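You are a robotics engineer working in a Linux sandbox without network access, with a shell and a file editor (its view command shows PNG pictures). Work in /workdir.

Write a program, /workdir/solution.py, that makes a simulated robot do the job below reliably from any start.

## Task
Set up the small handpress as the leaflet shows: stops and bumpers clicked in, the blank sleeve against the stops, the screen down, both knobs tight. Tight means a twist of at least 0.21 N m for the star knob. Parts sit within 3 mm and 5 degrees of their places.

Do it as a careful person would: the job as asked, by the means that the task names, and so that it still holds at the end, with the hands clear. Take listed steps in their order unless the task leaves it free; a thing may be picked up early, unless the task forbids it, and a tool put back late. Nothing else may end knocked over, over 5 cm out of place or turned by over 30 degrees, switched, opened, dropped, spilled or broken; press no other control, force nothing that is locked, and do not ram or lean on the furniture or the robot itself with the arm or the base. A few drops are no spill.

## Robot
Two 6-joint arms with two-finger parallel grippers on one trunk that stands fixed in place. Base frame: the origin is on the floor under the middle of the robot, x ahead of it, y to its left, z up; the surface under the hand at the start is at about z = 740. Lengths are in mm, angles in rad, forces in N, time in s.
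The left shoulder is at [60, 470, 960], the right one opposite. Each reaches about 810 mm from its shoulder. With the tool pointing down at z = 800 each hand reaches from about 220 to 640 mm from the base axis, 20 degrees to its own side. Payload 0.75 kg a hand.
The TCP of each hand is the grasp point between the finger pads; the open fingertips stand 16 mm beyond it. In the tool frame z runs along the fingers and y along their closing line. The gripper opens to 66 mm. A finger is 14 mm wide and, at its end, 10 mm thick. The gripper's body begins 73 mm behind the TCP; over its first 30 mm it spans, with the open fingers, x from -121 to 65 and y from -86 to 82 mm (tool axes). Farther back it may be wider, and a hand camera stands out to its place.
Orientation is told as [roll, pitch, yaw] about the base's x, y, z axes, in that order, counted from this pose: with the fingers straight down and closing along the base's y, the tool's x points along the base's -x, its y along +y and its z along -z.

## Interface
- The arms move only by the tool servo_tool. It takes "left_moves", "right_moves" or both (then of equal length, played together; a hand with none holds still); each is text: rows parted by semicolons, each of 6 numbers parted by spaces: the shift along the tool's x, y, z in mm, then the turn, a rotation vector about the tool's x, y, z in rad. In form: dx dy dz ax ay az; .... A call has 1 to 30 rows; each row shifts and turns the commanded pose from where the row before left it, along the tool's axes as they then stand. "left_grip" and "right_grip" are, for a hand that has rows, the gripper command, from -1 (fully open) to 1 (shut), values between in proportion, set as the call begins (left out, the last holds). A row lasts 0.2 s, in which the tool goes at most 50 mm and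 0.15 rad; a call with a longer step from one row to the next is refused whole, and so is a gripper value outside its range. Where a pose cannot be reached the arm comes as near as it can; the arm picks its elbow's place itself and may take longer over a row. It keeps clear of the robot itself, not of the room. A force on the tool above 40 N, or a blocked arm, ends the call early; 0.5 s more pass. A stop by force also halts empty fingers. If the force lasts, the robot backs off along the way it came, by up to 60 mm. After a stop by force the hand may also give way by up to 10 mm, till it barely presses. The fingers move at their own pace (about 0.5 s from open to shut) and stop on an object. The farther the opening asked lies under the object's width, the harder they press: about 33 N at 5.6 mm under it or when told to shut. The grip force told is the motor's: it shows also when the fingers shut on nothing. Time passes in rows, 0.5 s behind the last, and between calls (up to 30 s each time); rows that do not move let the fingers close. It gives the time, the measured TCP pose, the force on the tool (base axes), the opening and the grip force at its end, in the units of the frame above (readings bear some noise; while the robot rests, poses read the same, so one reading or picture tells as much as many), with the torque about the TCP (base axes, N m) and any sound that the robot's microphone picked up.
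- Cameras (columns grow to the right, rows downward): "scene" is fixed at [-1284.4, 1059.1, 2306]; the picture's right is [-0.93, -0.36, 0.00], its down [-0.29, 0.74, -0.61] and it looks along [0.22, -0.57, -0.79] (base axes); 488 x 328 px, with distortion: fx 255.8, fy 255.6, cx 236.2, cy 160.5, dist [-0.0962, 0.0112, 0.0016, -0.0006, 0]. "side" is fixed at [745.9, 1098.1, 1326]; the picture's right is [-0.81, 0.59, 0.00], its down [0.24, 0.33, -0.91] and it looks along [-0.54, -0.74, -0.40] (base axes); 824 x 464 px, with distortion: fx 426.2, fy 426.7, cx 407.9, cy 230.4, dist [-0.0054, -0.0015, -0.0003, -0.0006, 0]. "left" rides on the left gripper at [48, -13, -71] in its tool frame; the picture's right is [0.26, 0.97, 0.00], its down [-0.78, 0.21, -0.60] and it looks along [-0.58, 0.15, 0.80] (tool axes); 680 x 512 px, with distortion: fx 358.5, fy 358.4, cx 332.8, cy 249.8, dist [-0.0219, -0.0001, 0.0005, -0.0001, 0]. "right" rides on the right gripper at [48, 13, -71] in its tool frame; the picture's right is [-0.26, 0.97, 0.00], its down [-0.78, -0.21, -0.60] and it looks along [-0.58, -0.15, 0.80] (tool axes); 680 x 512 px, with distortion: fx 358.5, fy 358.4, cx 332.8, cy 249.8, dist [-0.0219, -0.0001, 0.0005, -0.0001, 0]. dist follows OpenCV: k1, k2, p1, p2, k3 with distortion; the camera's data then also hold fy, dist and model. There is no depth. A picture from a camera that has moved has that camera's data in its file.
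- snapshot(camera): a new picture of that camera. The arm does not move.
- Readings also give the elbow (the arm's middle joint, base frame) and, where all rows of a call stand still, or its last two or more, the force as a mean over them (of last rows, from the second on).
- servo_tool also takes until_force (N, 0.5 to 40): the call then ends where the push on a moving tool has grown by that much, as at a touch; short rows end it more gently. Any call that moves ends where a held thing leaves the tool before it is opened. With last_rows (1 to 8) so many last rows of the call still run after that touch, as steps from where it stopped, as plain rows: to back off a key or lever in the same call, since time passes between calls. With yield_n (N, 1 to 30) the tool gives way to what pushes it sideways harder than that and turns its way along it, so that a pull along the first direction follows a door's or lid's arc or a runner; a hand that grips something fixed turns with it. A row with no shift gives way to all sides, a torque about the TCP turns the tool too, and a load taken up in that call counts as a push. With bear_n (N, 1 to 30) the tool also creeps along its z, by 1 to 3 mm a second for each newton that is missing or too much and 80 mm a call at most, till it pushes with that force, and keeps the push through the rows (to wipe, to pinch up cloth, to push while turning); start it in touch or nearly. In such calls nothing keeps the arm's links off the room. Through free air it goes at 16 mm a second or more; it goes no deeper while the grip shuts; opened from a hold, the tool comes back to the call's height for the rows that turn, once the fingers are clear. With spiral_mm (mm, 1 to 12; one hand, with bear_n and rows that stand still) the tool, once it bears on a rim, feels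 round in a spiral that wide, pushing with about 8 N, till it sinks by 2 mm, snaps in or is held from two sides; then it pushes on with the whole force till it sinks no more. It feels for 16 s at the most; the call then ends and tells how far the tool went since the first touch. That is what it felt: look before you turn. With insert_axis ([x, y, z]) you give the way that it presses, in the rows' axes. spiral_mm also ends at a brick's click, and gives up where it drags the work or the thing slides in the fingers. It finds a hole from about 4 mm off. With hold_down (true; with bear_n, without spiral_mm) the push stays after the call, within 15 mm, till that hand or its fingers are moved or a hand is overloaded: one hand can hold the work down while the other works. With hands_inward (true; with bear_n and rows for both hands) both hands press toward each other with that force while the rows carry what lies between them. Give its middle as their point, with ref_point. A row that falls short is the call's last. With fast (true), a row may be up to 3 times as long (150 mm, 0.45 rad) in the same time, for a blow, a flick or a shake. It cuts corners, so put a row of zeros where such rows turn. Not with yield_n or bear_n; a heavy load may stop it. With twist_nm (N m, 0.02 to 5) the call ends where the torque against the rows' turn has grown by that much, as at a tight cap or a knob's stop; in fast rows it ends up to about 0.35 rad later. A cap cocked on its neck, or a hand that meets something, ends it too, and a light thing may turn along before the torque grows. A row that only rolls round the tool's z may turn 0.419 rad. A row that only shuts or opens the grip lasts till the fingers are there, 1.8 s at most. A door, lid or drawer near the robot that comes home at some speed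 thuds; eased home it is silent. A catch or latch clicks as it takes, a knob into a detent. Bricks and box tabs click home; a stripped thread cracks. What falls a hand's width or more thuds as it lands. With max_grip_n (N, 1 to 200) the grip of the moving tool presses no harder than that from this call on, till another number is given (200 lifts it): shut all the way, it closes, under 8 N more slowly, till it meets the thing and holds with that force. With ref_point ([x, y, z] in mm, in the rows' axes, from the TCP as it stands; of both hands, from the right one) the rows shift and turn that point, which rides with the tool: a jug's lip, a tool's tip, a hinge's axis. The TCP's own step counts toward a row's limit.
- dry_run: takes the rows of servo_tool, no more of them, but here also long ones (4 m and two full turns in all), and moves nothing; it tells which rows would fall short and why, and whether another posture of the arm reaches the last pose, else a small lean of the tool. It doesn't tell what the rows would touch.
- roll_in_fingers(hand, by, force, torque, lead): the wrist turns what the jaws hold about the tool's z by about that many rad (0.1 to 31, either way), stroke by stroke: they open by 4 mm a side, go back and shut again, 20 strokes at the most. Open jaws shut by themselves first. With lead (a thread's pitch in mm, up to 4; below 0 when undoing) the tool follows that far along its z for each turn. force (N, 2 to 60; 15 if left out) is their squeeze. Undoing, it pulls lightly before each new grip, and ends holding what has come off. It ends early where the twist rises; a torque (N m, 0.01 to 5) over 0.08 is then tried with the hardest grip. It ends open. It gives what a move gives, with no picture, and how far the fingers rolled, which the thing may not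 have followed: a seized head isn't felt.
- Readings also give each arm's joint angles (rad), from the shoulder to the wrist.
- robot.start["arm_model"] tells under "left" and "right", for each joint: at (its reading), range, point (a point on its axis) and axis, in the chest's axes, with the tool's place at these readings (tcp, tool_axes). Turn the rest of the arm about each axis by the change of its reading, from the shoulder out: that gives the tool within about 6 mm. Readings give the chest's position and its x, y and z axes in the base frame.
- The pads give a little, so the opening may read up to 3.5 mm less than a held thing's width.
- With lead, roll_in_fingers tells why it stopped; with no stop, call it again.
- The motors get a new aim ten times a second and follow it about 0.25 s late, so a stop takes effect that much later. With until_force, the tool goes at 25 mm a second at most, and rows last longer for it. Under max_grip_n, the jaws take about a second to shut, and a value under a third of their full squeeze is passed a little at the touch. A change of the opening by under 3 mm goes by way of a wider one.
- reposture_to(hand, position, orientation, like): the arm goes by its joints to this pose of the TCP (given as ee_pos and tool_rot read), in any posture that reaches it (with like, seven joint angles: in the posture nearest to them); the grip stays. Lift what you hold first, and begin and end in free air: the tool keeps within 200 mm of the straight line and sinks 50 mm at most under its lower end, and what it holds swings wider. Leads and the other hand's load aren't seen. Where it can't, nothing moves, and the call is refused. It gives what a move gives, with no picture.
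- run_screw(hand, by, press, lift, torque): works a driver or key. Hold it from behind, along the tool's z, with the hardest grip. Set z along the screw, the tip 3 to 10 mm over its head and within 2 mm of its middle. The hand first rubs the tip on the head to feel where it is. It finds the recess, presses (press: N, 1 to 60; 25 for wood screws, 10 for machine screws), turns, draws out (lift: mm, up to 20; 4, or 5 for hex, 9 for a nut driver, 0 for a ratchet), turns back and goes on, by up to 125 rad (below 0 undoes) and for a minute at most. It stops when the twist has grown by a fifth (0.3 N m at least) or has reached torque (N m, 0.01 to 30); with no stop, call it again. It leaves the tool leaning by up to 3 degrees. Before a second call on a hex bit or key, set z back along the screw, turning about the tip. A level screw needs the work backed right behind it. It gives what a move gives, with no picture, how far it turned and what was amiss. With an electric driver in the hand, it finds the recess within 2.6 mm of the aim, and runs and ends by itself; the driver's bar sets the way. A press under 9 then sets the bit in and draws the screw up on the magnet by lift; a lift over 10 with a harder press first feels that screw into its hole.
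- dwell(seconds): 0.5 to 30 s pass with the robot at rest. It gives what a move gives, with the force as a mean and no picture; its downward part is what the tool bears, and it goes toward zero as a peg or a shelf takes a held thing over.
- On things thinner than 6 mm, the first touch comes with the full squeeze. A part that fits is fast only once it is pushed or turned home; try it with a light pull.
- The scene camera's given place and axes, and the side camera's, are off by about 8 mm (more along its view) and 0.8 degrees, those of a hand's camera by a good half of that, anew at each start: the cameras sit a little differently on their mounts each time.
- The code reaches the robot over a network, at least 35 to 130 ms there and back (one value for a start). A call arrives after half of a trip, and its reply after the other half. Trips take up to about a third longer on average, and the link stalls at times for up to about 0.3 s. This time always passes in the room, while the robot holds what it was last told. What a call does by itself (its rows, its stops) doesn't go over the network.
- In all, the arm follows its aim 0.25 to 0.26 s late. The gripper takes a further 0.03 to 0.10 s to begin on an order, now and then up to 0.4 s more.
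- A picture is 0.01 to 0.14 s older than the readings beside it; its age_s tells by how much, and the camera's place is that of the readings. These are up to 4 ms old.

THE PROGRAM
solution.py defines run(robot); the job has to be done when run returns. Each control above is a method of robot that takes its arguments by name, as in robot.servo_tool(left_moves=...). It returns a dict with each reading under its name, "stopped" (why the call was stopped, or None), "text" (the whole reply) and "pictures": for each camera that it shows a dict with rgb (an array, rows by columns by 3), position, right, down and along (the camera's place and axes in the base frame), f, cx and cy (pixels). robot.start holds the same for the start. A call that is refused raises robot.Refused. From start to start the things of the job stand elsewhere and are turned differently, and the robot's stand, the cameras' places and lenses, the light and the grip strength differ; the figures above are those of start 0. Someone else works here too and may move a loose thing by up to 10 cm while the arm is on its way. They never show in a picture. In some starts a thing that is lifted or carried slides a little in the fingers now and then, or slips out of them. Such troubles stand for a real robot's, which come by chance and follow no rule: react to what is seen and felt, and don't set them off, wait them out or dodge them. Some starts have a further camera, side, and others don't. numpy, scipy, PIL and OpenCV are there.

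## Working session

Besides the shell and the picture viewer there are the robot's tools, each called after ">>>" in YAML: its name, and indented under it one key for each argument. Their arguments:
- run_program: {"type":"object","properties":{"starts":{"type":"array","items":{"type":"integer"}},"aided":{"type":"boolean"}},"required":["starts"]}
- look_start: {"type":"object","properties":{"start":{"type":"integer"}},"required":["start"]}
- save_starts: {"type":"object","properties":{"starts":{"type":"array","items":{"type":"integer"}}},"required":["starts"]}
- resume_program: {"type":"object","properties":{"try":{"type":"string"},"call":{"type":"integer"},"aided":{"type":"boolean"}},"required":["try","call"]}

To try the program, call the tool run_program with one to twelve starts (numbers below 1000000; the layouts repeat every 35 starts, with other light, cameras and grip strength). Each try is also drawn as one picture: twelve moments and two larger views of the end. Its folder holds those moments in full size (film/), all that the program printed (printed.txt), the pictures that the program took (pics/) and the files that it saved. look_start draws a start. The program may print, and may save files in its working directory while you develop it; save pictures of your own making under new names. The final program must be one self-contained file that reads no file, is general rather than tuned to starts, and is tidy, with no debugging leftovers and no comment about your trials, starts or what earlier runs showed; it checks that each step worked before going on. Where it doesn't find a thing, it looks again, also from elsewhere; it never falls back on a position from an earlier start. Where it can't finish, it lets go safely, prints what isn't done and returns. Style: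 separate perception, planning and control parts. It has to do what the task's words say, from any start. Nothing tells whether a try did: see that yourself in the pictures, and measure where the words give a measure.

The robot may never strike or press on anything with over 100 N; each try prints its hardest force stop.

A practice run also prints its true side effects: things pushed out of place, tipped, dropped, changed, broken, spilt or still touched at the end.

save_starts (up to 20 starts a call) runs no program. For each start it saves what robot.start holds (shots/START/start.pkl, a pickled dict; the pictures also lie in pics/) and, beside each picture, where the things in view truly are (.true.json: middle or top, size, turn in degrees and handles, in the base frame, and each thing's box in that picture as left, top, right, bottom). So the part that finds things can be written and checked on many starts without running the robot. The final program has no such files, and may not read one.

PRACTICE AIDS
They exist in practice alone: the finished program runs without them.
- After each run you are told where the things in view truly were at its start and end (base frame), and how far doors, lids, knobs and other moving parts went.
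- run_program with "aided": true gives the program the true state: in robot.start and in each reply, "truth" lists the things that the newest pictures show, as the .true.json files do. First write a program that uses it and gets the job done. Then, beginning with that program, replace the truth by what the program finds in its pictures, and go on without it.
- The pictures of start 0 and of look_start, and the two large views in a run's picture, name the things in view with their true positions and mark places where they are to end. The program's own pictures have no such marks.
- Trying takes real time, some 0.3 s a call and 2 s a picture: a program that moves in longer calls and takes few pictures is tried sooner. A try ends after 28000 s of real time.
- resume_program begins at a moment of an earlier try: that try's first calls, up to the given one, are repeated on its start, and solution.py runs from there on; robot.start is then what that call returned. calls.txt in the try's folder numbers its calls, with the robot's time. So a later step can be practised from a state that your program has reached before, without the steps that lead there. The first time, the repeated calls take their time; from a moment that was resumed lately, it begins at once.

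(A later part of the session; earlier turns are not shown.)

```bash
cd /workdir; sed -n 1,237p src/50_control.py | sed -n 108,237p
```

```text
    """Both arms, and the calls that move them."""

    ROW_SHIFT, ROW_TURN, ROWS = 48.0, 0.145, 30

    def __init__(self, robot):
        self.robot = robot
        self.sounds = []
        self.left, self.right = self.arms = [Arm(name, robot.start) for name in HANDS]
        for arm in self.arms:
            self.sync(arm)

    def other(self, arm):
        return self.right if arm is self.left else self.left

    def call(self, control, **arguments):
        try:
            return getattr(self.robot, control)(**arguments)
        except self.robot.Refused as refusal:
            for arm in self.arms:
                arm.aim, arm.astray = arm.q + arm.sag, True
            raise Failure(f"the robot refused a move ({refusal})") from None

    def heard(self, sound):
        return any(sound in line for line in self.sounds)

    def take_in(self, reply):
        for arm in self.arms:
            arm.read(reply)
            if arm.held:
                arm.held.pose = arm.tool @ arm.grasp
        self.reply = reply
        self.sounds += [line for line in reply["text"].splitlines() if line.startswith("heard")]
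        return reply["stopped"]

    def sync(self, arm):
        """Tie the record of an arm's aim to its true command again, without moving it."""
        arm.aim, arm.lean, arm.astray = arm.q + arm.sag, np.zeros(6), False
        T = arm.chain.forward(arm.aim)
        angles = Rotation.from_matrix(T[:3, :3] @ DOWN).as_euler("xyz")
        with contextlib.suppress(Failure):
            self.take_in(self.call("reposture_to", hand=arm.name, position=T[:3, 3].tolist(),
                                   orientation=angles.tolist(), like=np.insert(arm.q, 2, 0).tolist()))

    def send(self, aims, openings=None, **options):
        """Play joint aims, one list for each arm that moves. Returns why it stopped early, if it did."""
        arms = list(aims)
        steps = [[arm.aim for arm in arms]]
        for goals in zip(*aims.values()):
            starts = steps[-1]
            twists = np.array([twist_between(arm.chain.forward(a), arm.chain.forward(b))
                               for arm, a, b in zip(arms, starts, goals)])
            count = int(max(np.linalg.norm(twists[:, :3], axis=1).max() / self.ROW_SHIFT,
                            np.linalg.norm(twists[:, 3:], axis=1).max() / self.ROW_TURN) * 1.02) + 1
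            steps += [[a + (b - a) * (i + 1) / count for a, b in zip(starts, goals)] for i in range(count)]
        for first in range(0, len(steps) - 1, self.ROWS):
            chunk, call = steps[first:first + self.ROWS + 1], dict(options)
            for k, arm in enumerate(arms):
                poses = [arm.chain.forward(step[k]) for step in chunk]
                rows = [inverse(a) @ b for a, b in zip(poses, poses[1:])]
                call[arm.name + "_moves"] = ";".join(
                    " ".join(f"{x:.6f}" for x in (*row[:3, 3], *rotvec(row))) for row in rows)
                arm.aim = chunk[-1][k]
                if openings and arm in openings:
                    call[arm.name + "_grip"] = float(np.clip(1 - 2 * openings[arm] / FULL_OPENING, -1, 1))
            stopped = self.take_in(self.call("servo_tool", **call))
            if stopped:
                for arm in arms:
                    arm.aim, arm.lean, arm.astray = arm.q + arm.sag, np.zeros(6), True
            for arm in arms:
                if arm.held and arm.is_empty():
                    lost, arm.held = arm.held, None
                    raise Failure(f"the {lost.kind.name} slipped from the fingers")
            if stopped and "left the tool" in stopped:
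                raise Failure("the fingers lost their hold")
            if stopped:
                return stopped
        return None

    def follow(self, paths, openings=None, rest=0, **options):
        """Move through free air along paths of joint readings."""
        for arm in paths:
            if arm.astray:
                self.sync(arm)
        length = max(map(len, paths.values())) + rest
        before = {arm: arm.q for arm in paths}
        aims = {arm: arm.aims(list(path) + [path[-1]] * (length - len(path))) for arm, path in paths.items()}
        stopped = self.send(aims, openings, **options)
        for arm, path in paths.items():
            if not stopped and np.abs(arm.q - path[-1]).max() > 0.04:
                stopped = self.send({arm: [arm.aim] * 3})
            if np.abs(arm.q - path[-1]).max() > 0.07:
                stopped, arm.astray = stopped or "held back", True
            if not stopped:
                arm.learn(before[arm])
        return stopped

    def nudge(self, arm, step):
        """Move joints by small steps. A step too small to overcome their sticking starts from farther back."""
        before, arm.lean = arm.q, np.sign(step)
        short = (step != 0) & (np.abs(step) < 1.5 * arm.JERK)
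        goal = arm.q + step + arm.sag + arm.lean * arm.play
        back = np.where(short, arm.q + arm.sag - arm.lean * (arm.play + 3 * arm.JERK), goal)
        self.send({arm: [back, back, goal] if short.any() else [goal]})
        arm.learn(before)

    def settle(self, arm, T, point=FINGERTIP, tolerance=0.8, lever=50.0, height=1.0, tries=5):
        """Correct the tool's pose till a point of it is where it belongs. Returns the error left."""
        for attempt in range(tries + 1):
            step, error = arm.trim(T, point, lever, height)
            if error < tolerance or attempt == tries:
                return error
            self.nudge(arm, step)

    def sweep(self, arm, goal, pace=1.0, start=None):
        """A straight path of the joints, in as few rows as the pace allows."""
        start = arm.q if start is None else start
        poses = [arm.chain.forward(q) for q in np.linspace(start, goal, 7)]
        twists = np.array([twist_between(a, b) for a, b in zip(poses, poses[1:])])
        rows = 6 * max(np.linalg.norm(twists[:, :3], axis=1).max() / self.ROW_SHIFT,
                       np.linalg.norm(twists[:, 3:], axis=1).max() / self.ROW_TURN)
        return list(np.linspace(start, goal, int(1.08 * rows / pace) + 2)[1:])

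    def look(self, arm):
        picture = self.robot.snapshot(camera=arm.name)["pictures"][arm.name]
        arm.q = arm.refined(arm.q, camera_pose(picture) @ inverse(arm.eye.told_mount))
        if arm.held:
            arm.held.pose = arm.tool @ arm.grasp
        return View(arm.eye, picture, arm.q, arm.opening)
```

```bash
cd /workdir; for d in runs/055_* runs/053_*; do awk -v n=${d:9} '/^CHECKPOINT s7 /{p=1} /^CHECKPOINT s8 /{p=0} p' $d/log.txt | sed 's/  */ /g; s/\[ /[/g; s/ \]/]/g' | awk -v n=${d:9} '/reach screen/{r=$3" "$5} /watched/{w0=w; w=$0; sub(/ watched . /,"",w)} /screen at/{sub(/ screen at /,""); a=a" "$0} /holes/{print n,r,a,"|",$0,"| before",w0; a=""} /screen left|SETBACK/{print "    ",$0}' | cut -c1-175; done
```

```text
      reach screen left tilt -5 52.0 [-0.44 0.17 -0.02 -0.06 0.01 -0.11] 0.84 0.77
start37 left -5  [-1.07 1.05 -4.09] [-0.95 1.29 -11.85] |  holes [0.4 0.96 21.94] | before [1.11 1.88 0.35 0.75 -0.24 0.25] 0.82
      screen left 0.07300928900258441 [0.69 1.12 0.07 -0.77 -0.45 -0.04]
      reach screen left tilt -15 52.0 [0.97 0.19 0.11 0.08 -0.08 0.01] 0.87 0.79
start44 left -15  [-0.66 1.36 -4.04] [0.83 0.65 -8.71] |  holes [0.4 -0.7 25.5] | before [-0.05 1.87 1.8 -0.39 0.14 -0.1] 0.88
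      screen left -0.01376024897433581 [0.63 -0.03 -0.01 0.68 0.21 0.03]
      reach screen left tilt 20 52.0 [0.07 -0.07 0.13 -0.1 -0.19 -0.08] 0.80 0.69
start47 left 20  [0.11 0.8 -3.37] [-0.25 1.65 -10.61] |  holes [-0.22 -0.95 22.63] | before [0.05 1.29 0.4 -0.84 -0.21 -0.35] 0.82
      screen left 0.5960155099039639 [-0.14 2.66 0.6 -0.13 -0.36 0.75]
start47 right 5  [2.84 0.45 0.55] [0.4 -0.55 -7.6] |  holes [-0.96 1. 28.38] | before [-0.04 -0.45 -0.34 0.47 -0.51 0.44] 0.72
      screen left 0.39175779137576683 [0.61 -0.72 0.39 -0.17 0.56 0.25]
      reach screen left tilt 10 52.0 [-0.51 -0.48 -0.2 0.08 0.08 -0.09] 0.83 0.67
start50 left 10  [-0.18 1.3 -3.76] [0.25 1.18 -11.51] |  holes [-0.09 1. 21.1] | before [0.26 1.07 -0.41 0.28 0.5 0.18] 0.85
      screen left 0.46103373107030166 [0.4 0.66 0.46 -0.39 0.57 -0.18]
      reach screen left tilt -10 52.0 [-0.03 -0.49 0.01 -0.04 -0.1 -0.01] 0.85 0.79
start53 left -10  [0.58 -0.39 1.85] [-0.1 0.45 -6.31] |  holes [1.01 2.27 37.26] | before [1.5 2.94 1.27 0.45 0.43 -0.22] 0.51
start53 left -10  [-1.26 1.94 -0.89] [0.32 0.01 -6.21] |  holes [-0.61 -0.18 34.79] | before [0.74 0.18 -0.3 -2.02 0.49 -0.08] 0.51
start53 left -10  [0.27 -0.19 -0.58] [-0.85 0.89 -8.48] |  holes [1.51 -0.95 34.97] | before [1.97 0.43 -0.84 -1.29 0.88 -0.22] 0.50
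start53 left -10  [-0.26 -0.63 -0.61] [-0.3 0.67 -6.88] |  holes [0.76 -0.02 35.48] | before [0.21 0.74 -0.47 -1.36 1.6 -0.58] 0.49
     SETBACK Failure('the screen does not go on the studs') t 841 565 
start53 left -10  [-1.79 2.33 -1.08] [0.06 0.89 -7.56] |  holes [-0.37 -0.51 29.05] | before [5.86 -0.7 1.21 -2.28 -3.32 1.05] 0.75
      screen left 0.958362269656277 [-0.34 -0.76 0.96 -0.01 0.23 -0.23]
      reach screen left tilt 5 52.0 [0.13 0.31 0.15 -0.02 -0.13 0.02] 0.84 0.79
start57 left 5  [2.02 -1.1 0.85] [2.45 -0.43 -6.36] |  holes [3.78 -0.24 36.47] | before [-3.24 -0.18 1.5 -0.24 -2.55 -1.16] 0.76
start57 left 5  [0.72 -0.89 -0.17] [0.65 -0.27 -6.36] |  holes [0.66 -0.04 32.07] | before [-0.99 -1. 4.22 0.05 -3.31 -1.21] 0.78
start57 left 5  [0.27 -0.87 3.57] [2.43 2.37 -4.47] |  holes [3.36 1.27 35.49] | before [1.31 0.45 1.28 -0.1 0.5 -0.03] 0.80
start57 left 5  [0.96 1.25 0.98] [0.72 -0.66 -4.71] |  holes [0.98 -0.15 34.64] | before [-1.38 -0.6 3.63 -0.07 -2.68 -1.03] 0.81
     SETBACK Failure('the screen does not go on the studs') t 675 456 
     SETBACK Failure('the screen slipped from the fingers') t 687 462 
     SETBACK Failure('the screen is not to be found') t 756 510 
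      reach screen left tilt -5 52.0 [-0.37 0.09 -0.18 0.18 0.09 0.1] 0.81 0.71
start57 left -5  [0.71 1.11 1.21] [0.71 0.34 -5.47] |  holes [0.87 0.1 28.35] | before [-2.28 -0.69 4.23 -0.66 -3.11 -1.21] 0.82
      screen left -0.31981122058687106 [0.7 0.78 -0.32 0.76 0.41 -0.16]
      reach screen left tilt -5 52.0 [-0.34 -0.16 -0.01 -0.06 -0.08 -0.07] 0.86 0.83
start62 left -5  [0.46 0.14 -0.53] [0.94 1.62 -10.07] |  holes [0.17 0.05 25.89] | before [0.82 0.62 -0.49 0.48 0.42 0.26] 0.82
      screen left 0.6415622020261935 [0.78 0.03 0.64 0.09 -0.24 -0.11]
      reach screen left tilt -5 52.0 [-0.64 0.22 -0.01 -0.01 0.02 -0.13] 0.81 0.77
start69 left -5  [0.32 -0.01 -1.17] [1.43 2.43 -9.32] |  holes [-0.68 0.56 25.25] | before [-2.52 1.17 -0.18 -0.93 -0.1 0.6] 0.76
      screen left -0.5432667274326377 [0.12 -0.09 -0.54 -0.38 -0.36 -0.17]
      reach screen left tilt -5 52.0 [-0.94 -0.01 -0.02 0.01 -0.04 -0.07] 0.82 0.74
start70 left -5  [-0.1 0.12 -2.24] [0.19 0.04 -7.68] |  holes [16.41 -1.14 22.07] | before [-2.81 1.39 3.41 -0.44 -0.51 -0.17] 0.84
start70 left -5  [6.98 6.32 4.46] [3.54 6.59 -6.73] |  holes [-2.93 11.42 25.97] | before [8.49 0.97 -5.58 -0.23 1.45 0.13] 0.53
start70 left -5  [-2.45 -1.35 0.49] [-5.9 -2.97 -10.78] |  holes [4.59 -8.83 34.23] | before [-1.72 -4.65 0.79 -0.77 -2.98 -1.] 0.35
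start70 left -5  [-0.43 -1.61 0.45] [-2.87 -2.67 -8.35] |  holes [-1.16 -2.82 33.88] | before [0.89 -1.77 4.35 0.43 -0.17 0.03] 0.21
     SETBACK Failure('the screen does not go on the studs') t 818 522 
      reach screen left tilt -5 52.0 [-0.99 0.14 -0.05 0.02 -0.07 -0.05] 0.83 0.71
     SETBACK Failure('the screen has slid in the fingers') t 888 559 
      reach screen left tilt -5 52.0 [-0.81 0.18 -0.01 0.01 -0.09 -0.02] 0.83 0.71
start70 left -5  [-0.83 0.57 -3.45] [-0.96 1.29 -10.95] |  holes [-1.1 0.51 23.33] | before [0.93 1.91 1.61 0.31 0.47 0.1] 0.84
      screen left -0.4543153926949799 [-0.29 0.9 -0.45 0.28 -0.36 -0.43]
      reach screen left tilt -20 52.0 [0.13 0.02 0.03 0.06 -0.11 0.03] 0.84 0.75
start71 left -20  [-0.63 0.76 -0.45] [0.63 1.77 -8.24] |  holes [-0.05 0.62 23.36] | before [-2.19 1.03 0.95 0.13 -0.32 -0.15] 0.90
      screen left 0.5502816433238422 [-0.5 1.38 0.55 -0.14 0.17 -0.31]
      reach screen left tilt 0 52.0 [0.03 0.27 -0.03 -0.06 -0.07 -0.01] 0.88 0.82
start77 left 0  [2.04 1.58 1.04] [1.7 2.22 -8.85] |  holes [2.69 2.46 40.86] | before [0.29 -0.77 -0.63 -0.38 0.15 -0.15] 0.85
start77 left 0  [0.34 0.76 1.32] [0.89 2.45 -4.55] |  holes [2.1 2.77 39.17] | before [-0.87 -0.32 -0.89 -0.06 -0.06 -0.24] 0.81
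start77 left 0  [0.1 0.92 -6.] [0.25 2.15 -10.42] |  holes [-0.77 0.73 20.06] | before [0.68 0.25 -1.12 0.14 0.12 0.05] 0.78
      screen left -0.08190483205089549 [-0.14 0.7 -0.08 1.22 1.13 -0.26]
      reach screen left tilt 0 52.0 [-0.55 0.17 0.02 -0. -0.1 0.01] 0.86 0.79
start81 left 0  [-0.26 0.54 -2.02] [0.36 1.29 -9.96] |  holes [0.35 0.6 25.81] | before [1.16 1.27 0.78 0.72 0.43 0.38] 0.90
      screen left 1.7607631953334248 [-0.6 0.87 1.76 -0.23 -0.08 -0.05]
      reach screen left tilt -15 52.0 [0.44 -0.41 0.22 0.19 -0.02 -0.04] 0.81 0.75
start86 left -15  [-0.07 -0.67 0.04] [-0.56 3.22 -9.87] |  holes [-0.78 2.45 25.03] | before [2.94 -1.27 -4.01 0.58 0.64 2.5] 0.28
start86 left -15  [1.31 0.41 1.08] [0.08 1.59 -7.64] |  holes [0.03 1.21 27.56] | before [5.36 0.37 -0.46 0.63 3.02 2.55] 0.29
      screen left 17.048236413681025 [9.33 -11.32 17.05 -0.52 -2.14 0.19]
     SETBACK Failure('the screen sticks on the studs') t 942 590 
start86 left -15  [0.15 -0.12 -2.61] [0.3 4.15 -10.86] |  holes [0.73 3.65 25.1] | before [4.91 -0.48 -4.04 0.54 0.18 2.79] 0.29
start86 left -15  [0.3 -0.37 -2.42] [-0.57 4.44 -11.18] |  holes [-0.22 3.58 24.31] | before [5.38 0.42 0.16 0.33 3.19 2.59] 0.29
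start86 left -15  [-0.95 1.88 -2.55] [0.33 2.87 -9.36] |  holes [0.96 2.57 25.56] | before [6.72 0.3 -0.17 0.2 3.49 2.8] 0.29
start86 left -15  [-0.65 1.82 -2.35] [2.22 1.87 -7.39] |  holes [2.62 1.25 27.45] | before [6.7 0.42 -0.38 -0.13 3.5 2.49] 0.32
     SETBACK Failure('the screen does not go on the studs') t 1055 655 
      reach screen left tilt -20 52.0 [1.94 -0.13 0.38 0.21 -0.09 -0.02] 0.73 0.75
start86 left -20  [-0.94 0.92 -3.27] [-0.21 1.65 -9.8] |  holes [-0.27 1.25 23.08] | before [1.16 1.69 -0.98 0.05 -0.49 0.39] 0.81
      screen left 0.2732245983388566 [-0.86 0.49 0.27 -0.21 0.56 -0.52]
      reach screen left tilt -15 52.0 [0.08 -0.49 0.01 -0.08 -0.11 -0.02] 0.86 0.75
start88 left -15  [0.42 1.39 -3.84] [0.1 1.5 -8.54] |  holes [0.09 -0.99 26.47] | before [1.63 1.42 -0.75 -0.36 -0.4 -0.01] 0.79
      screen left 0.24672332495538285 [0.75 -0.93 0.25 0.55 0.18 -0.28]
      reach screen left tilt -5 52.0 [-0.48 -0.47 0.04 -0.22 0.03 -0.04] 0.86 0.74
start93 left -5  [-0.07 0.59 -1.47] [-0.65 0.49 -10.81] |  holes [-0.77 0.63 18.9] | before [-0.89 -0.04 -0.29 -0.26 -0.12 0.18] 0.77
      screen left 0.07815716637060177 [0.21 0.88 0.08 0.19 -0.59 0.06]
      reach screen left tilt -5 52.0 [-0.33 0.09 -0.21 0.15 0.06 -0.16] 0.85 0.68
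start99 left -5  [-0.67 0.55 -3.83] [0.58 1.13 -9.72] |  holes [0.51 0.23 25.32] | before [0.27 1.24 -1.85 0.8 0.7 0.44] 0.88
      screen left 0.08854674569454346 [-0.31 0.15 0.09 0.12 0.07 0.11]
```

```bash
cd /workdir; ls; wc -l src/*; cat build.sh; cat exp/a.py
```

```text
build.sh
cal
crop.py
ed.py
exp
jl.sh
lg.sh
mont.py
ov.py
pall.sh
pics
runs
sb.sh
scenes
shots
solution.py
src
src_ctx10
src_ctx11
src_ctx8
src_ctx9
start0
tr.sh
v
    32 src/00_head.py
   163 src/10_geometry.py
   108 src/20_shapes.py
    34 src/21_hand.py
   181 src/22_parts.py
   186 src/30_view.py
   174 src/31_calib.py
   161 src/33_find.py
   182 src/35_scene.py
   568 src/40_planning.py
   237 src/50_control.py
   192 src/52_moves.py
   109 src/53_scout.py
   193 src/54_hands.py
   366 src/56_fitting.py
   187 src/60_job.py
  3073 total
#!/bin/bash
cd /workdir
if [ -z "$1" ]; then cat src/*.py > solution.py; else cat src/*.py exp/harness.py exp/lab.py > solution.py; echo "CK=$(python3 -c "import sys;print(repr(sys.argv[1:]))" "${@:2}")" >> solution.py; cat $1 >> solution.py; fi
python3 -m py_compile solution.py && rm -rf __pycache__
def run(robot):
    import resource
    J=resume(robot) if CK else Job(_Proxy(robot)); _J[0]=J
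    try: J.run()
    except Exception: log(traceback.format_exc()); raise
    log('END',J.done,'t',J.rig.reply['t'],'peak MB',resource.getrusage(resource.RUSAGE_SELF).ru_maxrss/1e3,'cpu',time.process_time())
```

```bash
cd /workdir; cat src/60_job.py src/56_fitting.py
```

```text
# ----------------------------------------------------------------------------
# The job
# ----------------------------------------------------------------------------

class Job:
    """Goes through the leaflet's steps, and makes up for what goes wrong."""

    ROUNDS = 12     # of acting and checking, for one step
    PULLS = 6       # at the bed, in all

    def __init__(self, robot):
        self.rig, self.scene = Rig(robot), Scene()
        self.mover = Mover(self.rig, self.scene)
        self.scout = Scout(self.rig, self.mover, self.scene)
        self.hands = Hands(self.rig, self.mover, self.scene)
        self.fitter = Fitter(self.rig, self.mover, self.scene, self.scout, self.hands)
        self.part = None    # the thing that the present step is about
        self.done = self.pulls = 0

    @property
    def holder(self):
        return next((arm for arm in self.rig.arms if arm.held), None)

    def pull_bed(self):
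        """Draw the bed nearer by its recess, where it lies too far away and there is room."""
        bed, mover = self.scene.bed, self.mover
        while self.pulls < self.PULLS:
            way = plan_pull(self.rig.arms, bed, mover.ground(*filter(bed.carries, self.scene.things)))
            arm, T = plan_hook(self.rig.arms, bed.pose, mover.ground()) if way >= 8 else (None, None)
            if arm is None:
                return
            self.pulls += 1
            local = inverse(bed.pose) @ T
            mover.park(self.rig.other(arm))
            mover.travel(arm, shifted(T, 50 * Z), FULL_OPENING, rest=1)
            if not (self.scene.refit_bed([self.rig.look(arm)]) or bed.fresh):
                raise Failure("the bed is not where it was")
            T = bed.pose @ local
            mover.line(arm, mover.swung(arm, T, FINGERTIP, 22), opening=0, rest=2)
            self.rig.settle(arm, mover.swung(arm, T, FINGERTIP, 12), tolerance=1.5, tries=3)
            mover.lower(arm, FINGERTIP, arm.tool[2, 3] - T[2, 3], 1.0, wiggle=0)
            log("  hook", twist_between(T, arm.tool)[:3])
            came = np.zeros(3)
            if arm.tool[2, 3] < T[2, 3] + 3:
                came = mover.drag(arm, -(way + HOOK_GAP + 1) * X)
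            else:
                arm.shunned.append(arm.q)
            mover.line(arm, shifted(arm.tool, 3 * X))
            mover.rise(arm, 30)
            self.scout.locate(bed, [shifted(bed.pose, share * min(came[0] + HOOK_GAP, 0) * X) for share in (1, 0.75, 0.5, 0)])
            log("pulled", way, came, bed.place - bed.home)

    def slide_tray(self, tray, shift):
        """Draw the tray along by one of its blocks, with all that lies on it."""
        hold = Access(self.rig.arms, grasps_for(TRAY), [tray.pose], self.mover.ground(tray)).cheapest()
        if hold is None:
            raise Failure("the tray cannot be grasped")
        self.hands.reach_for(tray, hold)
        self.mover.grip(hold.arm, 0)
        came = self.mover.drag(hold.arm, shift)
        self.scene.put(tray, shifted(tray.pose, came))
        self.hands.release(hold.arm, hold.opening)
        self.scout.locate(tray, [tray.pose, shifted(tray.pose, -came * [1, 1, 0])])
        log("tray", shift, came, tray.place - tray.home)

    def return_tray(self, tray):
        """Slide the tray back, where it had to be drawn far from its place."""
        for _ in range(3):
            back = (tray.home - tray.place) * [1, 1, 0]
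            if np.linalg.norm(back) > LEEWAY + 3:
                way = free_way(tray, unit(back), self.mover.ground(tray))
                self.slide_tray(tray, unit(back) * min(way, np.linalg.norm(back) - 20))

    def make_room(self, thing):
        """Move a thing that cannot be grasped as it lies, or the tray: by the surest means that there is."""
        arms, scene = self.rig.arms, self.scene
        aside = plan_move_aside(arms, thing, scene.bed.pose, self.mover.ground(thing))
        log("  aside", aside.cost)
        if aside.take:
            self.hands.pick(thing, aside.take)
            return self.hands.set_down(aside.leave)
        for tray in scene.all(TRAY):
            shift = plan_tray_shift(arms, thing, tray, scene.things, scene.table)
            if shift is not None:
                return self.slide_tray(tray, shift)
        self.hands.push(thing)

    def choose(self, kind, seat, detour):
        """The first leg of the way to a seat, for the part at hand or else for the easiest thing of a kind."""
        things = [self.part] if self.part else self.scene.loose(kind)
        legs = [plan_leg(self.rig.arms, thing, self.scene.bed.pose, seat, self.mover.ground(thing), detour)
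                for thing in things]
        self.part, leg = min(zip(things, legs), key=lambda pair: pair[1].cost)
        return leg

    def fetch(self, kind, seat):
        """Get a thing into a hand so that it can be fitted to a seat. Returns the hold for that."""
        detour = 2.0
        for _ in range(14):
            leg, holder = self.choose(kind, seat, detour), self.holder
            log("leg", kind.name, self.part.place, "%.1f" % leg.cost, "held" if holder else "", "staged" * leg.staged, "t %.0f" % self.rig.reply["t"])
            if not np.isfinite(leg.cost) and holder:
                self.hands.put_back(holder)
                self.scout.locate(self.part, [self.part.pose])
            elif not np.isfinite(leg.cost):
                if self.part.fresh:
                    self.make_room(self.part)
                self.scout.locate(self.part, [self.part.pose])
            elif holder is None:
                self.hands.pick(self.part, leg.take)
            elif leg.leave.arm is not holder:
                self.hands.hand_over(holder, leg.leave)
            elif leg.staged:
                self.hands.set_down(leg.leave)
                detour += 3
            else:
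                return leg.leave
        raise Failure(f"the {kind.name} cannot be grasped so that it fits")

    def recover(self, setbacks):
        """Get the hands clear and find out how things stand. After every second setback, begin anew with the part."""
        for arm in sorted(self.rig.arms, key=lambda arm: bool(arm.held)):
            self.hands.clear(arm)
        self.scout.locate(self.scene.bed, [self.scene.bed.pose])
        if self.holder and setbacks % 2 == 0 and self.part.kind is not SQUEEGEE:
            self.hands.put_back(self.holder)
        if self.part and not self.holder:
            self.scout.locate(self.part, [self.part.pose])

    def step(self, kind, seat):
        """Fit a thing of a kind to a seat, and see that it sits."""
        self.part, self.scene.bed.fresh = None, False
        setbacks, trouble = 0, None
        for _ in range(self.ROUNDS):
            try:
                if trouble:
                    self.recover(setbacks)
                    trouble = None
                if self.part and not self.holder and self.fitter.finish(self.part, seat):
                    return self.scene.settle(self.part, seat)
                if self.scene.loose(SCREEN) and not self.holder:
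                    self.pull_bed()
                self.fitter.place(self.fetch(kind, seat))
            except TROUBLES as failure:
                log("SETBACK", repr(failure), "t %.0f" % self.rig.reply["t"], self.rig.robot.n, "" if isinstance(failure, Failure) else traceback.format_exc())
                setbacks, trouble = setbacks + 1, failure
        raise Failure(trouble or f"the {kind.name} does not come to sit")

    def clear_hands(self):
        """Put down what a hand still holds, and take both hands clear."""
        for arm in self.rig.arms:
            with contextlib.suppress(*TROUBLES):
                if arm.held:
                    self.hands.clear(arm)
                if arm.held:
                    self.hands.put_back(arm)
            with contextlib.suppress(*TROUBLES):
                self.hands.clear(arm)

    def stand_down(self):
        self.clear_hands()
        try:
            for tray in self.scene.all(TRAY):
                self.return_tray(tray)
        except TROUBLES as failure:
            print(f"The tray is not back in its place: {failure}.")
        self.clear_hands()

    def run(self):
        try:
            if self.scene.bed is None:
                self.scout.explore()
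            for kind, seat in LEAFLET[self.done:]:
                log_step(self)
                self.step(kind, seat)
                self.done += 1
        except TROUBLES as failure:
            print(f"Stopped: {failure}. Not fitted:", ", ".join(kind.name for kind, _ in LEAFLET[self.done:]))
        else:
            print("The press is set up.")
        self.stand_down()


def run(robot):
    Job(robot).run()


# ----------------------------------------------------------------------------
# Control: fitting each part to the press
# ----------------------------------------------------------------------------

class Turner:
    """Turns a knob on its stud in strokes: grip, turn, let go, and back. Angles count clockwise."""

    LIGHT_GRIP, CLEAR = 28.0, 44.0      # openings

    def __init__(self, hands, knob, seat):
        """Bring a hand's open fingers round the knob."""
        self.rig, self.mover, self.knob = hands.rig, hands.mover, knob
        self.lowest = (hands.scene.bed.pose @ seat)[2, 3]
        knob.pose = level(*knob.place, yaw_of(knob.pose))
        seats = KNOB.twins(level(*knob.place[:2], self.lowest), 72)
        hold = Access(self.rig.arms, grasps_for(KNOB), seats, self.mover.ground(knob)).for_turning(2.4).cheapest()
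        if hold is None:
            raise Failure("no hand can turn the knob")
        self.arm, self.grasp, self.arc, self.first = hold.arm, hold.grasp.tool, hold.arc, yaw_of(hold.pose)
        hold.pose = level(*knob.place, self.first)
        hands.reach_for(knob, hold)
        self.seen, self.centre = knob.place.copy(), knob.place.copy()
        self.firm_arc = np.clip(self.arc / 2 + np.array([-0.5, 0.5]), 0, self.arc)
        log("   strokes", hold.grasp.tilt / DEG, hold.arc / DEG)

    @property
    def angle(self):
        return wrap(self.first - yaw_of(self.arm.tool @ inverse(self.grasp)) - 1.0) + 1.0

    def path(self, end, step):
        angles = np.linspace(self.angle, end, int(abs(end - self.angle) / step) + 2)[1:]
        return [self.mover.joints(self.arm, level(*self.centre, self.first - angle) @ self.grasp) for angle in angles]

    def follow_pads(self):
        """The fingers feel where the knob is; but stay near where it was seen, so as not to walk the bed away."""
        across, felt = unit(self.arm.tool[:3, 1] * [1, 1, 0]), (self.arm.tool @ inverse(self.grasp))[:3, 3]
        self.centre += 0.5 * across * ((felt - self.centre) @ across)
        self.centre[:2] += 0.12 * (self.seen - self.centre)[:2]

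    def stroke(self, begin, end, opening, step, twist):
        """Returns whether the knob has stopped the turn with that much of a twist."""
        arm, mover = self.arm, self.mover
        mover.run(arm, self.path(begin, 0.135), rest=1)
        mover.grip(arm, opening)
        if abs(arm.opening - 30.5) > 3:
            mover.grip(arm, self.CLEAR)
            raise Failure("the knob is not on its stud")
        self.follow_pads()
        stopped = self.rig.send({arm: arm.aims(self.path(end, step))}, twist_nm=twist)
        self.follow_pads()
        turn = self.angle - begin
        mover.grip(arm, self.CLEAR)
        self.centre[2] = max(self.centre[2] - THREAD_PITCH * turn / (2 * np.pi), self.lowest)
        self.knob.pose = level(*self.centre)
        log("   stroke %.0f" % (turn / DEG), self.centre, stopped or "")
        return "torque" in (stopped or "")

    def tighten(self):
        """Turn lightly till the knob resists, and then till the full grip meets a firm stop twice."""
        for _ in range(int(9 * 2 * np.pi / self.arc)):
            if (self.stroke(0.0, self.arc, self.LIGHT_GRIP, 0.135, 0.12)
                    and all(self.stroke(*self.firm_arc, 0, 0.02, 0.4) for _ in range(2))):
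                return self.mover.rise(self.arm, 35)
        raise Failure("the knob does not get tight")

    def loosen(self):
        for step in (0.025, 0.07):
            self.stroke(*self.firm_arc[::-1], 0, step, 1.2)
        self.mover.rise(self.arm, 35)


class Fitter:
    """Fits each part to its seat: places it there from the hand, and then brings it all the way home."""

    # How far a part may be from its seat without being taken up again: sideways, in height, tilt and turn (degrees).
    LIMITS = {PLATEN: (2.2, 6, 3, 2), STOP: (2.5, 7, 15, 1), BUMPER: (2.5, 7, 15, 1), SLEEVE: (14, 2.5, 2, 6),
              SCREEN: (2.6, 13, 5, 2), JAW: (2.2, 2.5, 4.5, 7), KNOB: (3.5, 10, 12, 1), SQUEEGEE: (2.8, 2.8, 4.8, 4.8)}
    PRESS_SPOTS = {PLATEN: np.array([[-95, 0, 9], [95, 0, 9]]), SCREEN: np.array([[138, 0, 20], [-149, 0, 20]])}
    JAW_TURN = level(0, 0, 0, -1.2 * DEG)   # a jaw tends to creep the other way while its knob is run down

    def __init__(self, rig, mover, scene, scout, hands):
        self.rig, self.mover, self.scene, self.scout, self.hands = rig, mover, scene, scout, hands
        self.undoings = 0   # of tight knobs

    def place(self, hold):
        ways = {PLATEN: self.platen, STOP: self.peg, BUMPER: self.peg, SLEEVE: self.sleeve, SCREEN: self.screen,
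                JAW: self.jaw, KNOB: self.knob, SQUEEGEE: self.squeegee}
        thing, local = hold.arm.held, inverse(self.scene.bed.pose) @ hold.pose
        ways[thing.kind](hold.arm, hold, local)
        self.scout.locate(thing, [thing.pose, self.scene.bed.pose @ local])

    def is_in(self, thing, seat):
        miss = self.scene.miss(thing, seat)
        log("  miss", thing.kind.name, miss * [1, 1, 1, 57, 57, 57])
        sizes = np.linalg.norm(miss[:2]), abs(miss[2]), np.linalg.norm(miss[3:5]) / DEG, abs(miss[5]) / DEG
        return np.all(np.less(sizes, self.LIMITS[thing.kind]))

    def finish(self, thing, seat):
        """Returns False if the part has to be taken up again."""
        ways = {PLATEN: self.press_home, STOP: self.click, BUMPER: self.click, SLEEVE: self.slide,
                SCREEN: self.press_home, JAW: self.straighten, KNOB: self.run_down}
        return self.is_in(thing, seat) and (thing.kind not in ways or ways[thing.kind](thing, seat))

    def tool_for(self, arm, local, height=0.0):
        """The tool's pose that brings the held thing a height over a pose in the bed's frame."""
        return self.scene.bed.pose @ shifted(local, height * Z) @ inverse(arm.grasp)

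    def approach(self, arm, local, height, wary=True):
        self.mover.park(self.rig.other(arm))
        self.mover.travel(arm, arm.eye.tool(self.mover.above(arm, self.tool_for(arm, local), height)), rest=1)
        view = self.hands.aim(arm, wary)
        if arm.style.has_slid(arm.grasp):
            raise Failure(f"the {arm.held.kind.name} has slid in the fingers")
        return view

    def watch(self, arm, spot):
        """Let the other hand's camera find the held thing and the bed, where the thing blocks its own hand's view."""
        scene, thing, other = self.scene, arm.held, self.rig.other(arm)
        views = [view for swing, elevation in ((20, 50), (-20, 33))
                 if (view := self.scout.observe(other, carry(scene.bed.pose, spot), 230, elevation, swing))]
        if not views:
            return
        if not (scene.refit_bed(views) or scene.bed.fresh):
            raise Failure("the bed is not where it was")
        for view in views:
            scene.anchor(view)
        score = scene.refit(thing, views, (2, 2, 2, 0.03, 0.03, 0.02), (8, 6, 4, 2, 2))
        log("   watched", len(views), twist_between(arm.tool @ arm.grasp, thing.pose) * [1, 1, 1, 57, 57, 57], "%.2f" % score)
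        if score > 0.35:
            arm.grasp = inverse(arm.tool) @ thing.pose
        thing.pose = arm.tool @ arm.grasp

    def insert(self, arm, local, height, tip, depth, force, capture, test=None):
        """Feel for the way in with a point of the held thing, which first touches a height over its seat."""
        T, point = self.tool_for(arm, local, height), carry(arm.grasp, tip)
        sight = unit(carry(T, point) - (arm.tool @ arm.eye.mount)[:3, 3])
        self.mover.line(arm, self.mover.swung(arm, T, point, 6))
        if not self.mover.seek(arm, T, point, sight, depth, force, capture, 7, test):
            raise Failure(f"the {arm.held.kind.name} does not go in")

    def sink(self, arm, local, height, force):
        """Lower the held thing straight to a height over its seat. Returns how high over the seat it stays."""
        point, goal = arm.grasp[:3, 3], (self.scene.bed.pose @ local)[2, 3]
        start, way = arm.tool, max(arm.held.place[2] - goal - height, 0.0)
        poses = [shifted(start, -drop * Z) for drop in np.linspace(0, way, int(way / 4) + 2)[1:]]
        self.mover.bear(arm, poses, -0.3 * force * Z, point)
        for _ in range(3):
            left = arm.held.place[2] - goal - height
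            if left < 0.7 or self.mover.lower(arm, point, min(left, 3.0), force) < 0.3:
                break
        return arm.held.place[2] - goal

    def platen(self, arm, hold, local):
        """Dip one corner into the recess, lead it into the recess's corner, and lay the platen down from there."""
        mover, thing = self.mover, arm.held
        self.approach(arm, local, 32)
        bed = self.scene.bed.pose
        end = -np.sign(bed[0, 0])
        side = np.sign((arm.chain.shoulder - thing.place) @ bed[:3, 1])
        corner = local[:3, 3] + (126 * end, 25 * side, 0)

        def lying(pitch, roll, off_end, off_side, height):
            T = turned(local, (-side * roll * DEG, end * pitch * DEG, 0), corner)
            return self.tool_for(arm, shifted(T, (-end * off_end, -side * off_side, 0)), height)

        def lead(a, b, count, force):
            """Returns how far the platen then is from its seat, toward the end wall."""
            poses = [lying(*values) for values in np.linspace(a, b, count + 1)[1:]]
            mover.bear(arm, poses, bed[:3, :3] @ (np.array(force) * (end, side, -1)), FINGERTIP)
            log("   lead", b, twist_between(bed @ local, thing.pose) * [1, 1, 1, 57, 57, 57], arm.force)
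            return (carry(inverse(bed), thing.place) - local[:3, 3])[0] * end

        mover.line(arm, lying(2.5, 8, 12, 6, 15), 8)
        self.rig.settle(arm, lying(2.5, 8, 12, 6, 13), tolerance=1.2, lever=120, tries=3)
        lead((2.5, 8, 12, 6, 13), (2.5, 8, 12, 6, 2), 4, (0, 0, 1))
        past = max(lead((2.5, 8, 12, 6, 2), (2, 8, -4, 5, 3), 5, (3, 0, 1.5)), 0.0)
        if past > 6.5:
            raise Failure("the platen misses the end of the recess")
        lead((2, 8, -2 - past, 5, 3), (0, 8, -1 - past, 4, 4), 3, (2.5, 0, 2.5))
        lead((0, 8, -1 - past, 4, 4), (0, 8, -1 - past, -2, 4), 3, (1.5, 3, 2.5))
        lead((0, 8, -1 - past, -2, 4), (0, 0, -1 - past, -1, 2), 5, (1, 2, 2))
        lead((0, 0, -1 - past, -1, 2), (0, 0, -past, 0, 0), 2, (0, 0, 5))
        mover.lower(arm, FINGERTIP, 0, 7)
        left = thing.place[2] - (bed @ local)[2, 3]
        log("   platen left", left, twist_between(bed @ local, thing.pose) * [1, 1, 1, 57, 57, 57])
        if left > 5.5:
            raise Failure("the platen does not go into the recess")
        self.hands.release(arm, hold.opening)

    def press_home(self, thing, seat):
        """Press a part down with the fingertips where it stands proud."""
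        spots = self.PRESS_SPOTS[thing.kind]
        for force in (8, 14, 0):
            proud = carry(thing.pose, spots)[:, 2] - carry(self.scene.bed.pose @ seat, spots)[:, 2]
            log("   proud", proud)
            if proud.max() < 1.5 or not force:
                return proud.max() < 2.5
            arm, _ = self.hands.touch(thing, carry(thing.pose, spots[proud.argmax()]), force)
            self.mover.rise(arm, 25)
            self.scout.locate(thing, [thing.pose, shifted(thing.pose, -proud.mean() * Z)])

    def peg(self, arm, hold, local):
        self.approach(arm, local, 30)
        self.rig.sounds.clear()
        self.insert(arm, local, STEM, -STEM * Z, 3.0, 2.5, 1.2)
        self.sink(arm, local, 1.0, 2.0)
        self.hands.release(arm, hold.opening, 25)

    def click(self, thing, seat):
        """Press a peg's head till it clicks, or till it is felt to be down."""
        top = carry(self.scene.bed.pose @ seat, thing.shape.corners()[:, 2].max() * Z)
        for force in (12, 18):
            if not self.rig.heard("snap"):
                arm, left = self.hands.touch(thing, top, force)
                log("   press", force, left, self.rig.sounds)
                self.mover.rise(arm, 25)
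        if self.rig.heard("snap"):
            return True
        self.scout.locate(thing, [thing.pose])
        return self.is_in(thing, seat) and left < 0

    def sleeve(self, arm, hold, local):
        """Lay the sleeve down just short of the stops."""
        mover, local = self.mover, shifted(local, (4.0, -3.0, 0))
        self.approach(arm, local, 30)
        T = self.tool_for(arm, local)
        T = shifted(T, -mover.ground(arm.held).headroom(carry(T, finger_points(arm.opening))) * Z)
        mover.line(arm, mover.swung(arm, T, FINGERTIP, 8))
        self.rig.settle(arm, mover.swung(arm, T, FINGERTIP, 6), tolerance=1.2, lever=120, tries=3)
        mover.lower(arm, FINGERTIP, arm.tool[2, 3] - T[2, 3], 0.5, wiggle=0)
        self.hands.release(arm, hold.opening)

    def slide(self, thing, seat):
        """Slide the sleeve against the stops under the fingertips."""
        for attempt in range(5):
            miss, bed = self.scene.miss(thing, seat), self.scene.bed.pose
            if np.abs(miss[:2]).max() + 60 * abs(miss[5]) < 1.2 + 0.15 * attempt:
                return True
            arm, _ = self.hands.touch(thing, thing.place + 3 * Z, 3)
            start, way = arm.tool, bed[:3, :3] @ np.r_[(-2.5, 2.5) - miss[:2], 0]
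            self.mover.bear(arm, [shifted(start, share * way) for share in (0.3, 0.6, 1, 1)], 2.5 * unit(way) - 3 * Z,
                            FINGERTIP)
            log("   slid", (arm.tool[:3, 3] - start[:3, 3]) @ bed[:3, :3])
            self.mover.rise(arm, 25)
            self.scout.locate(thing, [thing.pose, shifted(thing.pose, -bed[:3, :3] @ miss[:3])])
            if not self.is_in(thing, seat):
                break
        return False

    def screen(self, arm, hold, local):
        """Thread the screen's two holes on the studs, circling while it comes down, and lay it on the bumpers."""
        mover, thing, height, holes = self.mover, arm.held, STUD_TOP - local[2, 3], np.array([144.0, 0, 0])
        self.approach(arm, local, height + 19, wary=False)
        mover.line(arm, self.tool_for(arm, local, height + 10), rest=1)
        self.watch(arm, (130, 25, 40))
        for attempt in range(4):
            T, point = self.tool_for(arm, local, height), carry(arm.grasp, holes)
            mover.line(arm, mover.swung(arm, T, point, 6))
            self.rig.settle(arm, mover.swung(arm, T, point, 4), point, tolerance=0.7, height=0.5)
            mover.lower(arm, point, carry(arm.tool, point)[2] - carry(T, point)[2] + 2, 0.0, wiggle=0)
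            log("   screen at", carry(arm.tool, point) - carry(T, point))
            turns = np.arange(1, 29) / 28
            spiral = np.c_[(1 + 2 * turns[:, None]) * circle(1, count=8)[np.arange(28) % 8], -2 - 6 * turns]
            mover.bear(arm, [shifted(T, shift) for shift in (*spiral, -8 * Z)], 0 * Z, point)
            log("   screen at", carry(arm.tool, point) - carry(T, point))
            self.hands.inspect(arm, self.rig.look(arm))
            self.watch(arm, (130, 25, 40))
            off = carry(inverse(self.scene.bed.pose) @ thing.pose, holes) - carry(local, holes)
            log("   holes", off)
            if off[2] < height - 4 and np.linalg.norm(off[:2]) < 2.5:
                break
            mover.rise(arm, 14, 5)
        else:
            raise Failure("the screen does not go on the studs")
        self.sink(arm, local, 3.0, 1.5)
        self.rig.settle(arm, self.tool_for(arm, local, 3.0), tolerance=1.2, tries=2)
        left = self.sink(arm, local, 0.0, 2.0)
        log("   screen left", left, twist_between(self.scene.bed.pose @ local, thing.pose) * [1, 1, 1, 57, 57, 57])
        if left > 10:
            raise Failure("the screen sticks on the studs")
        self.hands.release(arm, hold.opening)

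    def jaw(self, arm, hold, local):
        height, local = STUD_TOP - local[2, 3], local @ self.JAW_TURN
        self.approach(arm, local, height + 17)
        self.insert(arm, local, height, 0 * Z, 4.0, 4.0, 1.0)
        left = self.sink(arm, local, 0.5, 2.0)
        log("   jaw left", left, twist_between(self.scene.bed.pose @ local, arm.held.pose) * [1, 1, 1, 57, 57, 57])
        if left > 4:
            raise Failure("the jaw does not come down on the screen")
        self.hands.release(arm, hold.opening)

    def square(self, jaw, seat):
        """Turn a jaw straight on its stud, by shutting the fingers on its sides."""
        straight = level(*jaw.place, yaw_of(self.scene.bed.pose @ seat @ self.JAW_TURN))
        grasps = [grasp for grasp in grasps_for(JAW) if not (grasp.rough or grasp.below)]
        hold = Access(self.rig.arms, grasps, [straight], self.mover.ground(jaw)).cheapest()
        if hold is None:
            raise Failure("no hand can turn the jaw straight")
        self.hands.reach_for(jaw, hold)
        self.mover.grip(hold.arm, 0)
        log("   squared", hold.arm.opening, twist_between(hold.tool, hold.arm.tool) * [1, 1, 1, 57, 57, 57])
        self.hands.release(hold.arm, hold.opening)
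        jaw.pose = straight

    def straighten(self, thing, seat):
        if abs(self.scene.miss(thing, seat @ self.JAW_TURN)[5]) > 2.3 * DEG:
            self.square(thing, seat)
            self.scout.locate(thing, [thing.pose])
        return self.is_in(thing, seat)

    def squeegee(self, arm, hold, local):
        self.approach(arm, local, 37, wary=False)
        self.mover.line(arm, self.tool_for(arm, local, 28), rest=1)
        self.watch(arm, (*SLOT, 25))
        self.insert(arm, local, 18, 0 * Z, 6.0, 1.5, 1.0)
        left = self.sink(arm, local, 0.0, 2.0)
        log("   squeegee left", left)
        if left > 8:
            raise Failure("the squeegee does not go down the slot")
        self.hands.release(arm, hold.opening)

    def knob(self, arm, hold, local):
        """Set the knob on its stud and turn it till the thread holds it."""
        height, point = STUD_TOP + 1 - local[2, 3], arm.grasp[:3, 3]
        stud, score = self.scene.find_stud(hold.pose, [self.approach(arm, local, height + 12, wary=False)])
        if score < 0.3 and not self.scene.bed.fresh:
            raise Failure("the stud is not where it was")
        local = pose(carry(inverse(self.scene.bed.pose), stud), local[:3, :3])

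        def turn(angle, force):
            start = arm.tool
            self.mover.bear(arm, [turned(start, -part * Z, carry(start, point))
                                  for part in np.linspace(0, angle, int(angle / 0.09) + 2)[1:]], -force * Z, point)

        def catches():
            start = arm.tool
            turn(0.5, 2.5)
            if self.mover.is_tied(arm, point):
                return True
            self.mover.line(arm, shifted(start, 6 * Z))
            return False

        self.insert(arm, local, height, 0 * Z, 3.0, 2.5, 1.2, catches)
        turn(hold.arc - 0.5, 0.5)
        self.hands.release(arm, hold.opening)

    def run_down(self, thing, seat):
        """Turn a knob down till it is tight. Where the jaw under it has crept askew, undo it and set that right."""
        scene = self.scene
        jaw = min(scene.all(JAW), key=lambda other: gap(other.pose, thing.pose))
        while True:
            Turner(self.hands, thing, seat).tighten()
            views = self.scout.locate(thing, [thing.pose, scene.bed.pose @ seat])
            if not self.is_in(thing, seat) or scene.miss(thing, seat)[2] > 2.5:
                raise Failure("the knob has stopped short of its jaw")
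            skew = scene.skew(jaw, views)
            if abs(skew) < 3.7 * DEG or self.undoings == 3:
                return True
            self.undoings += 1
            Turner(self.hands, thing, seat).loosen()
            jaw.pose = scene.bed.pose @ jaw.seat @ level(0, 0, 0, skew)
            self.square(jaw, jaw.seat)
            self.scout.locate(thing, [thing.pose])
```

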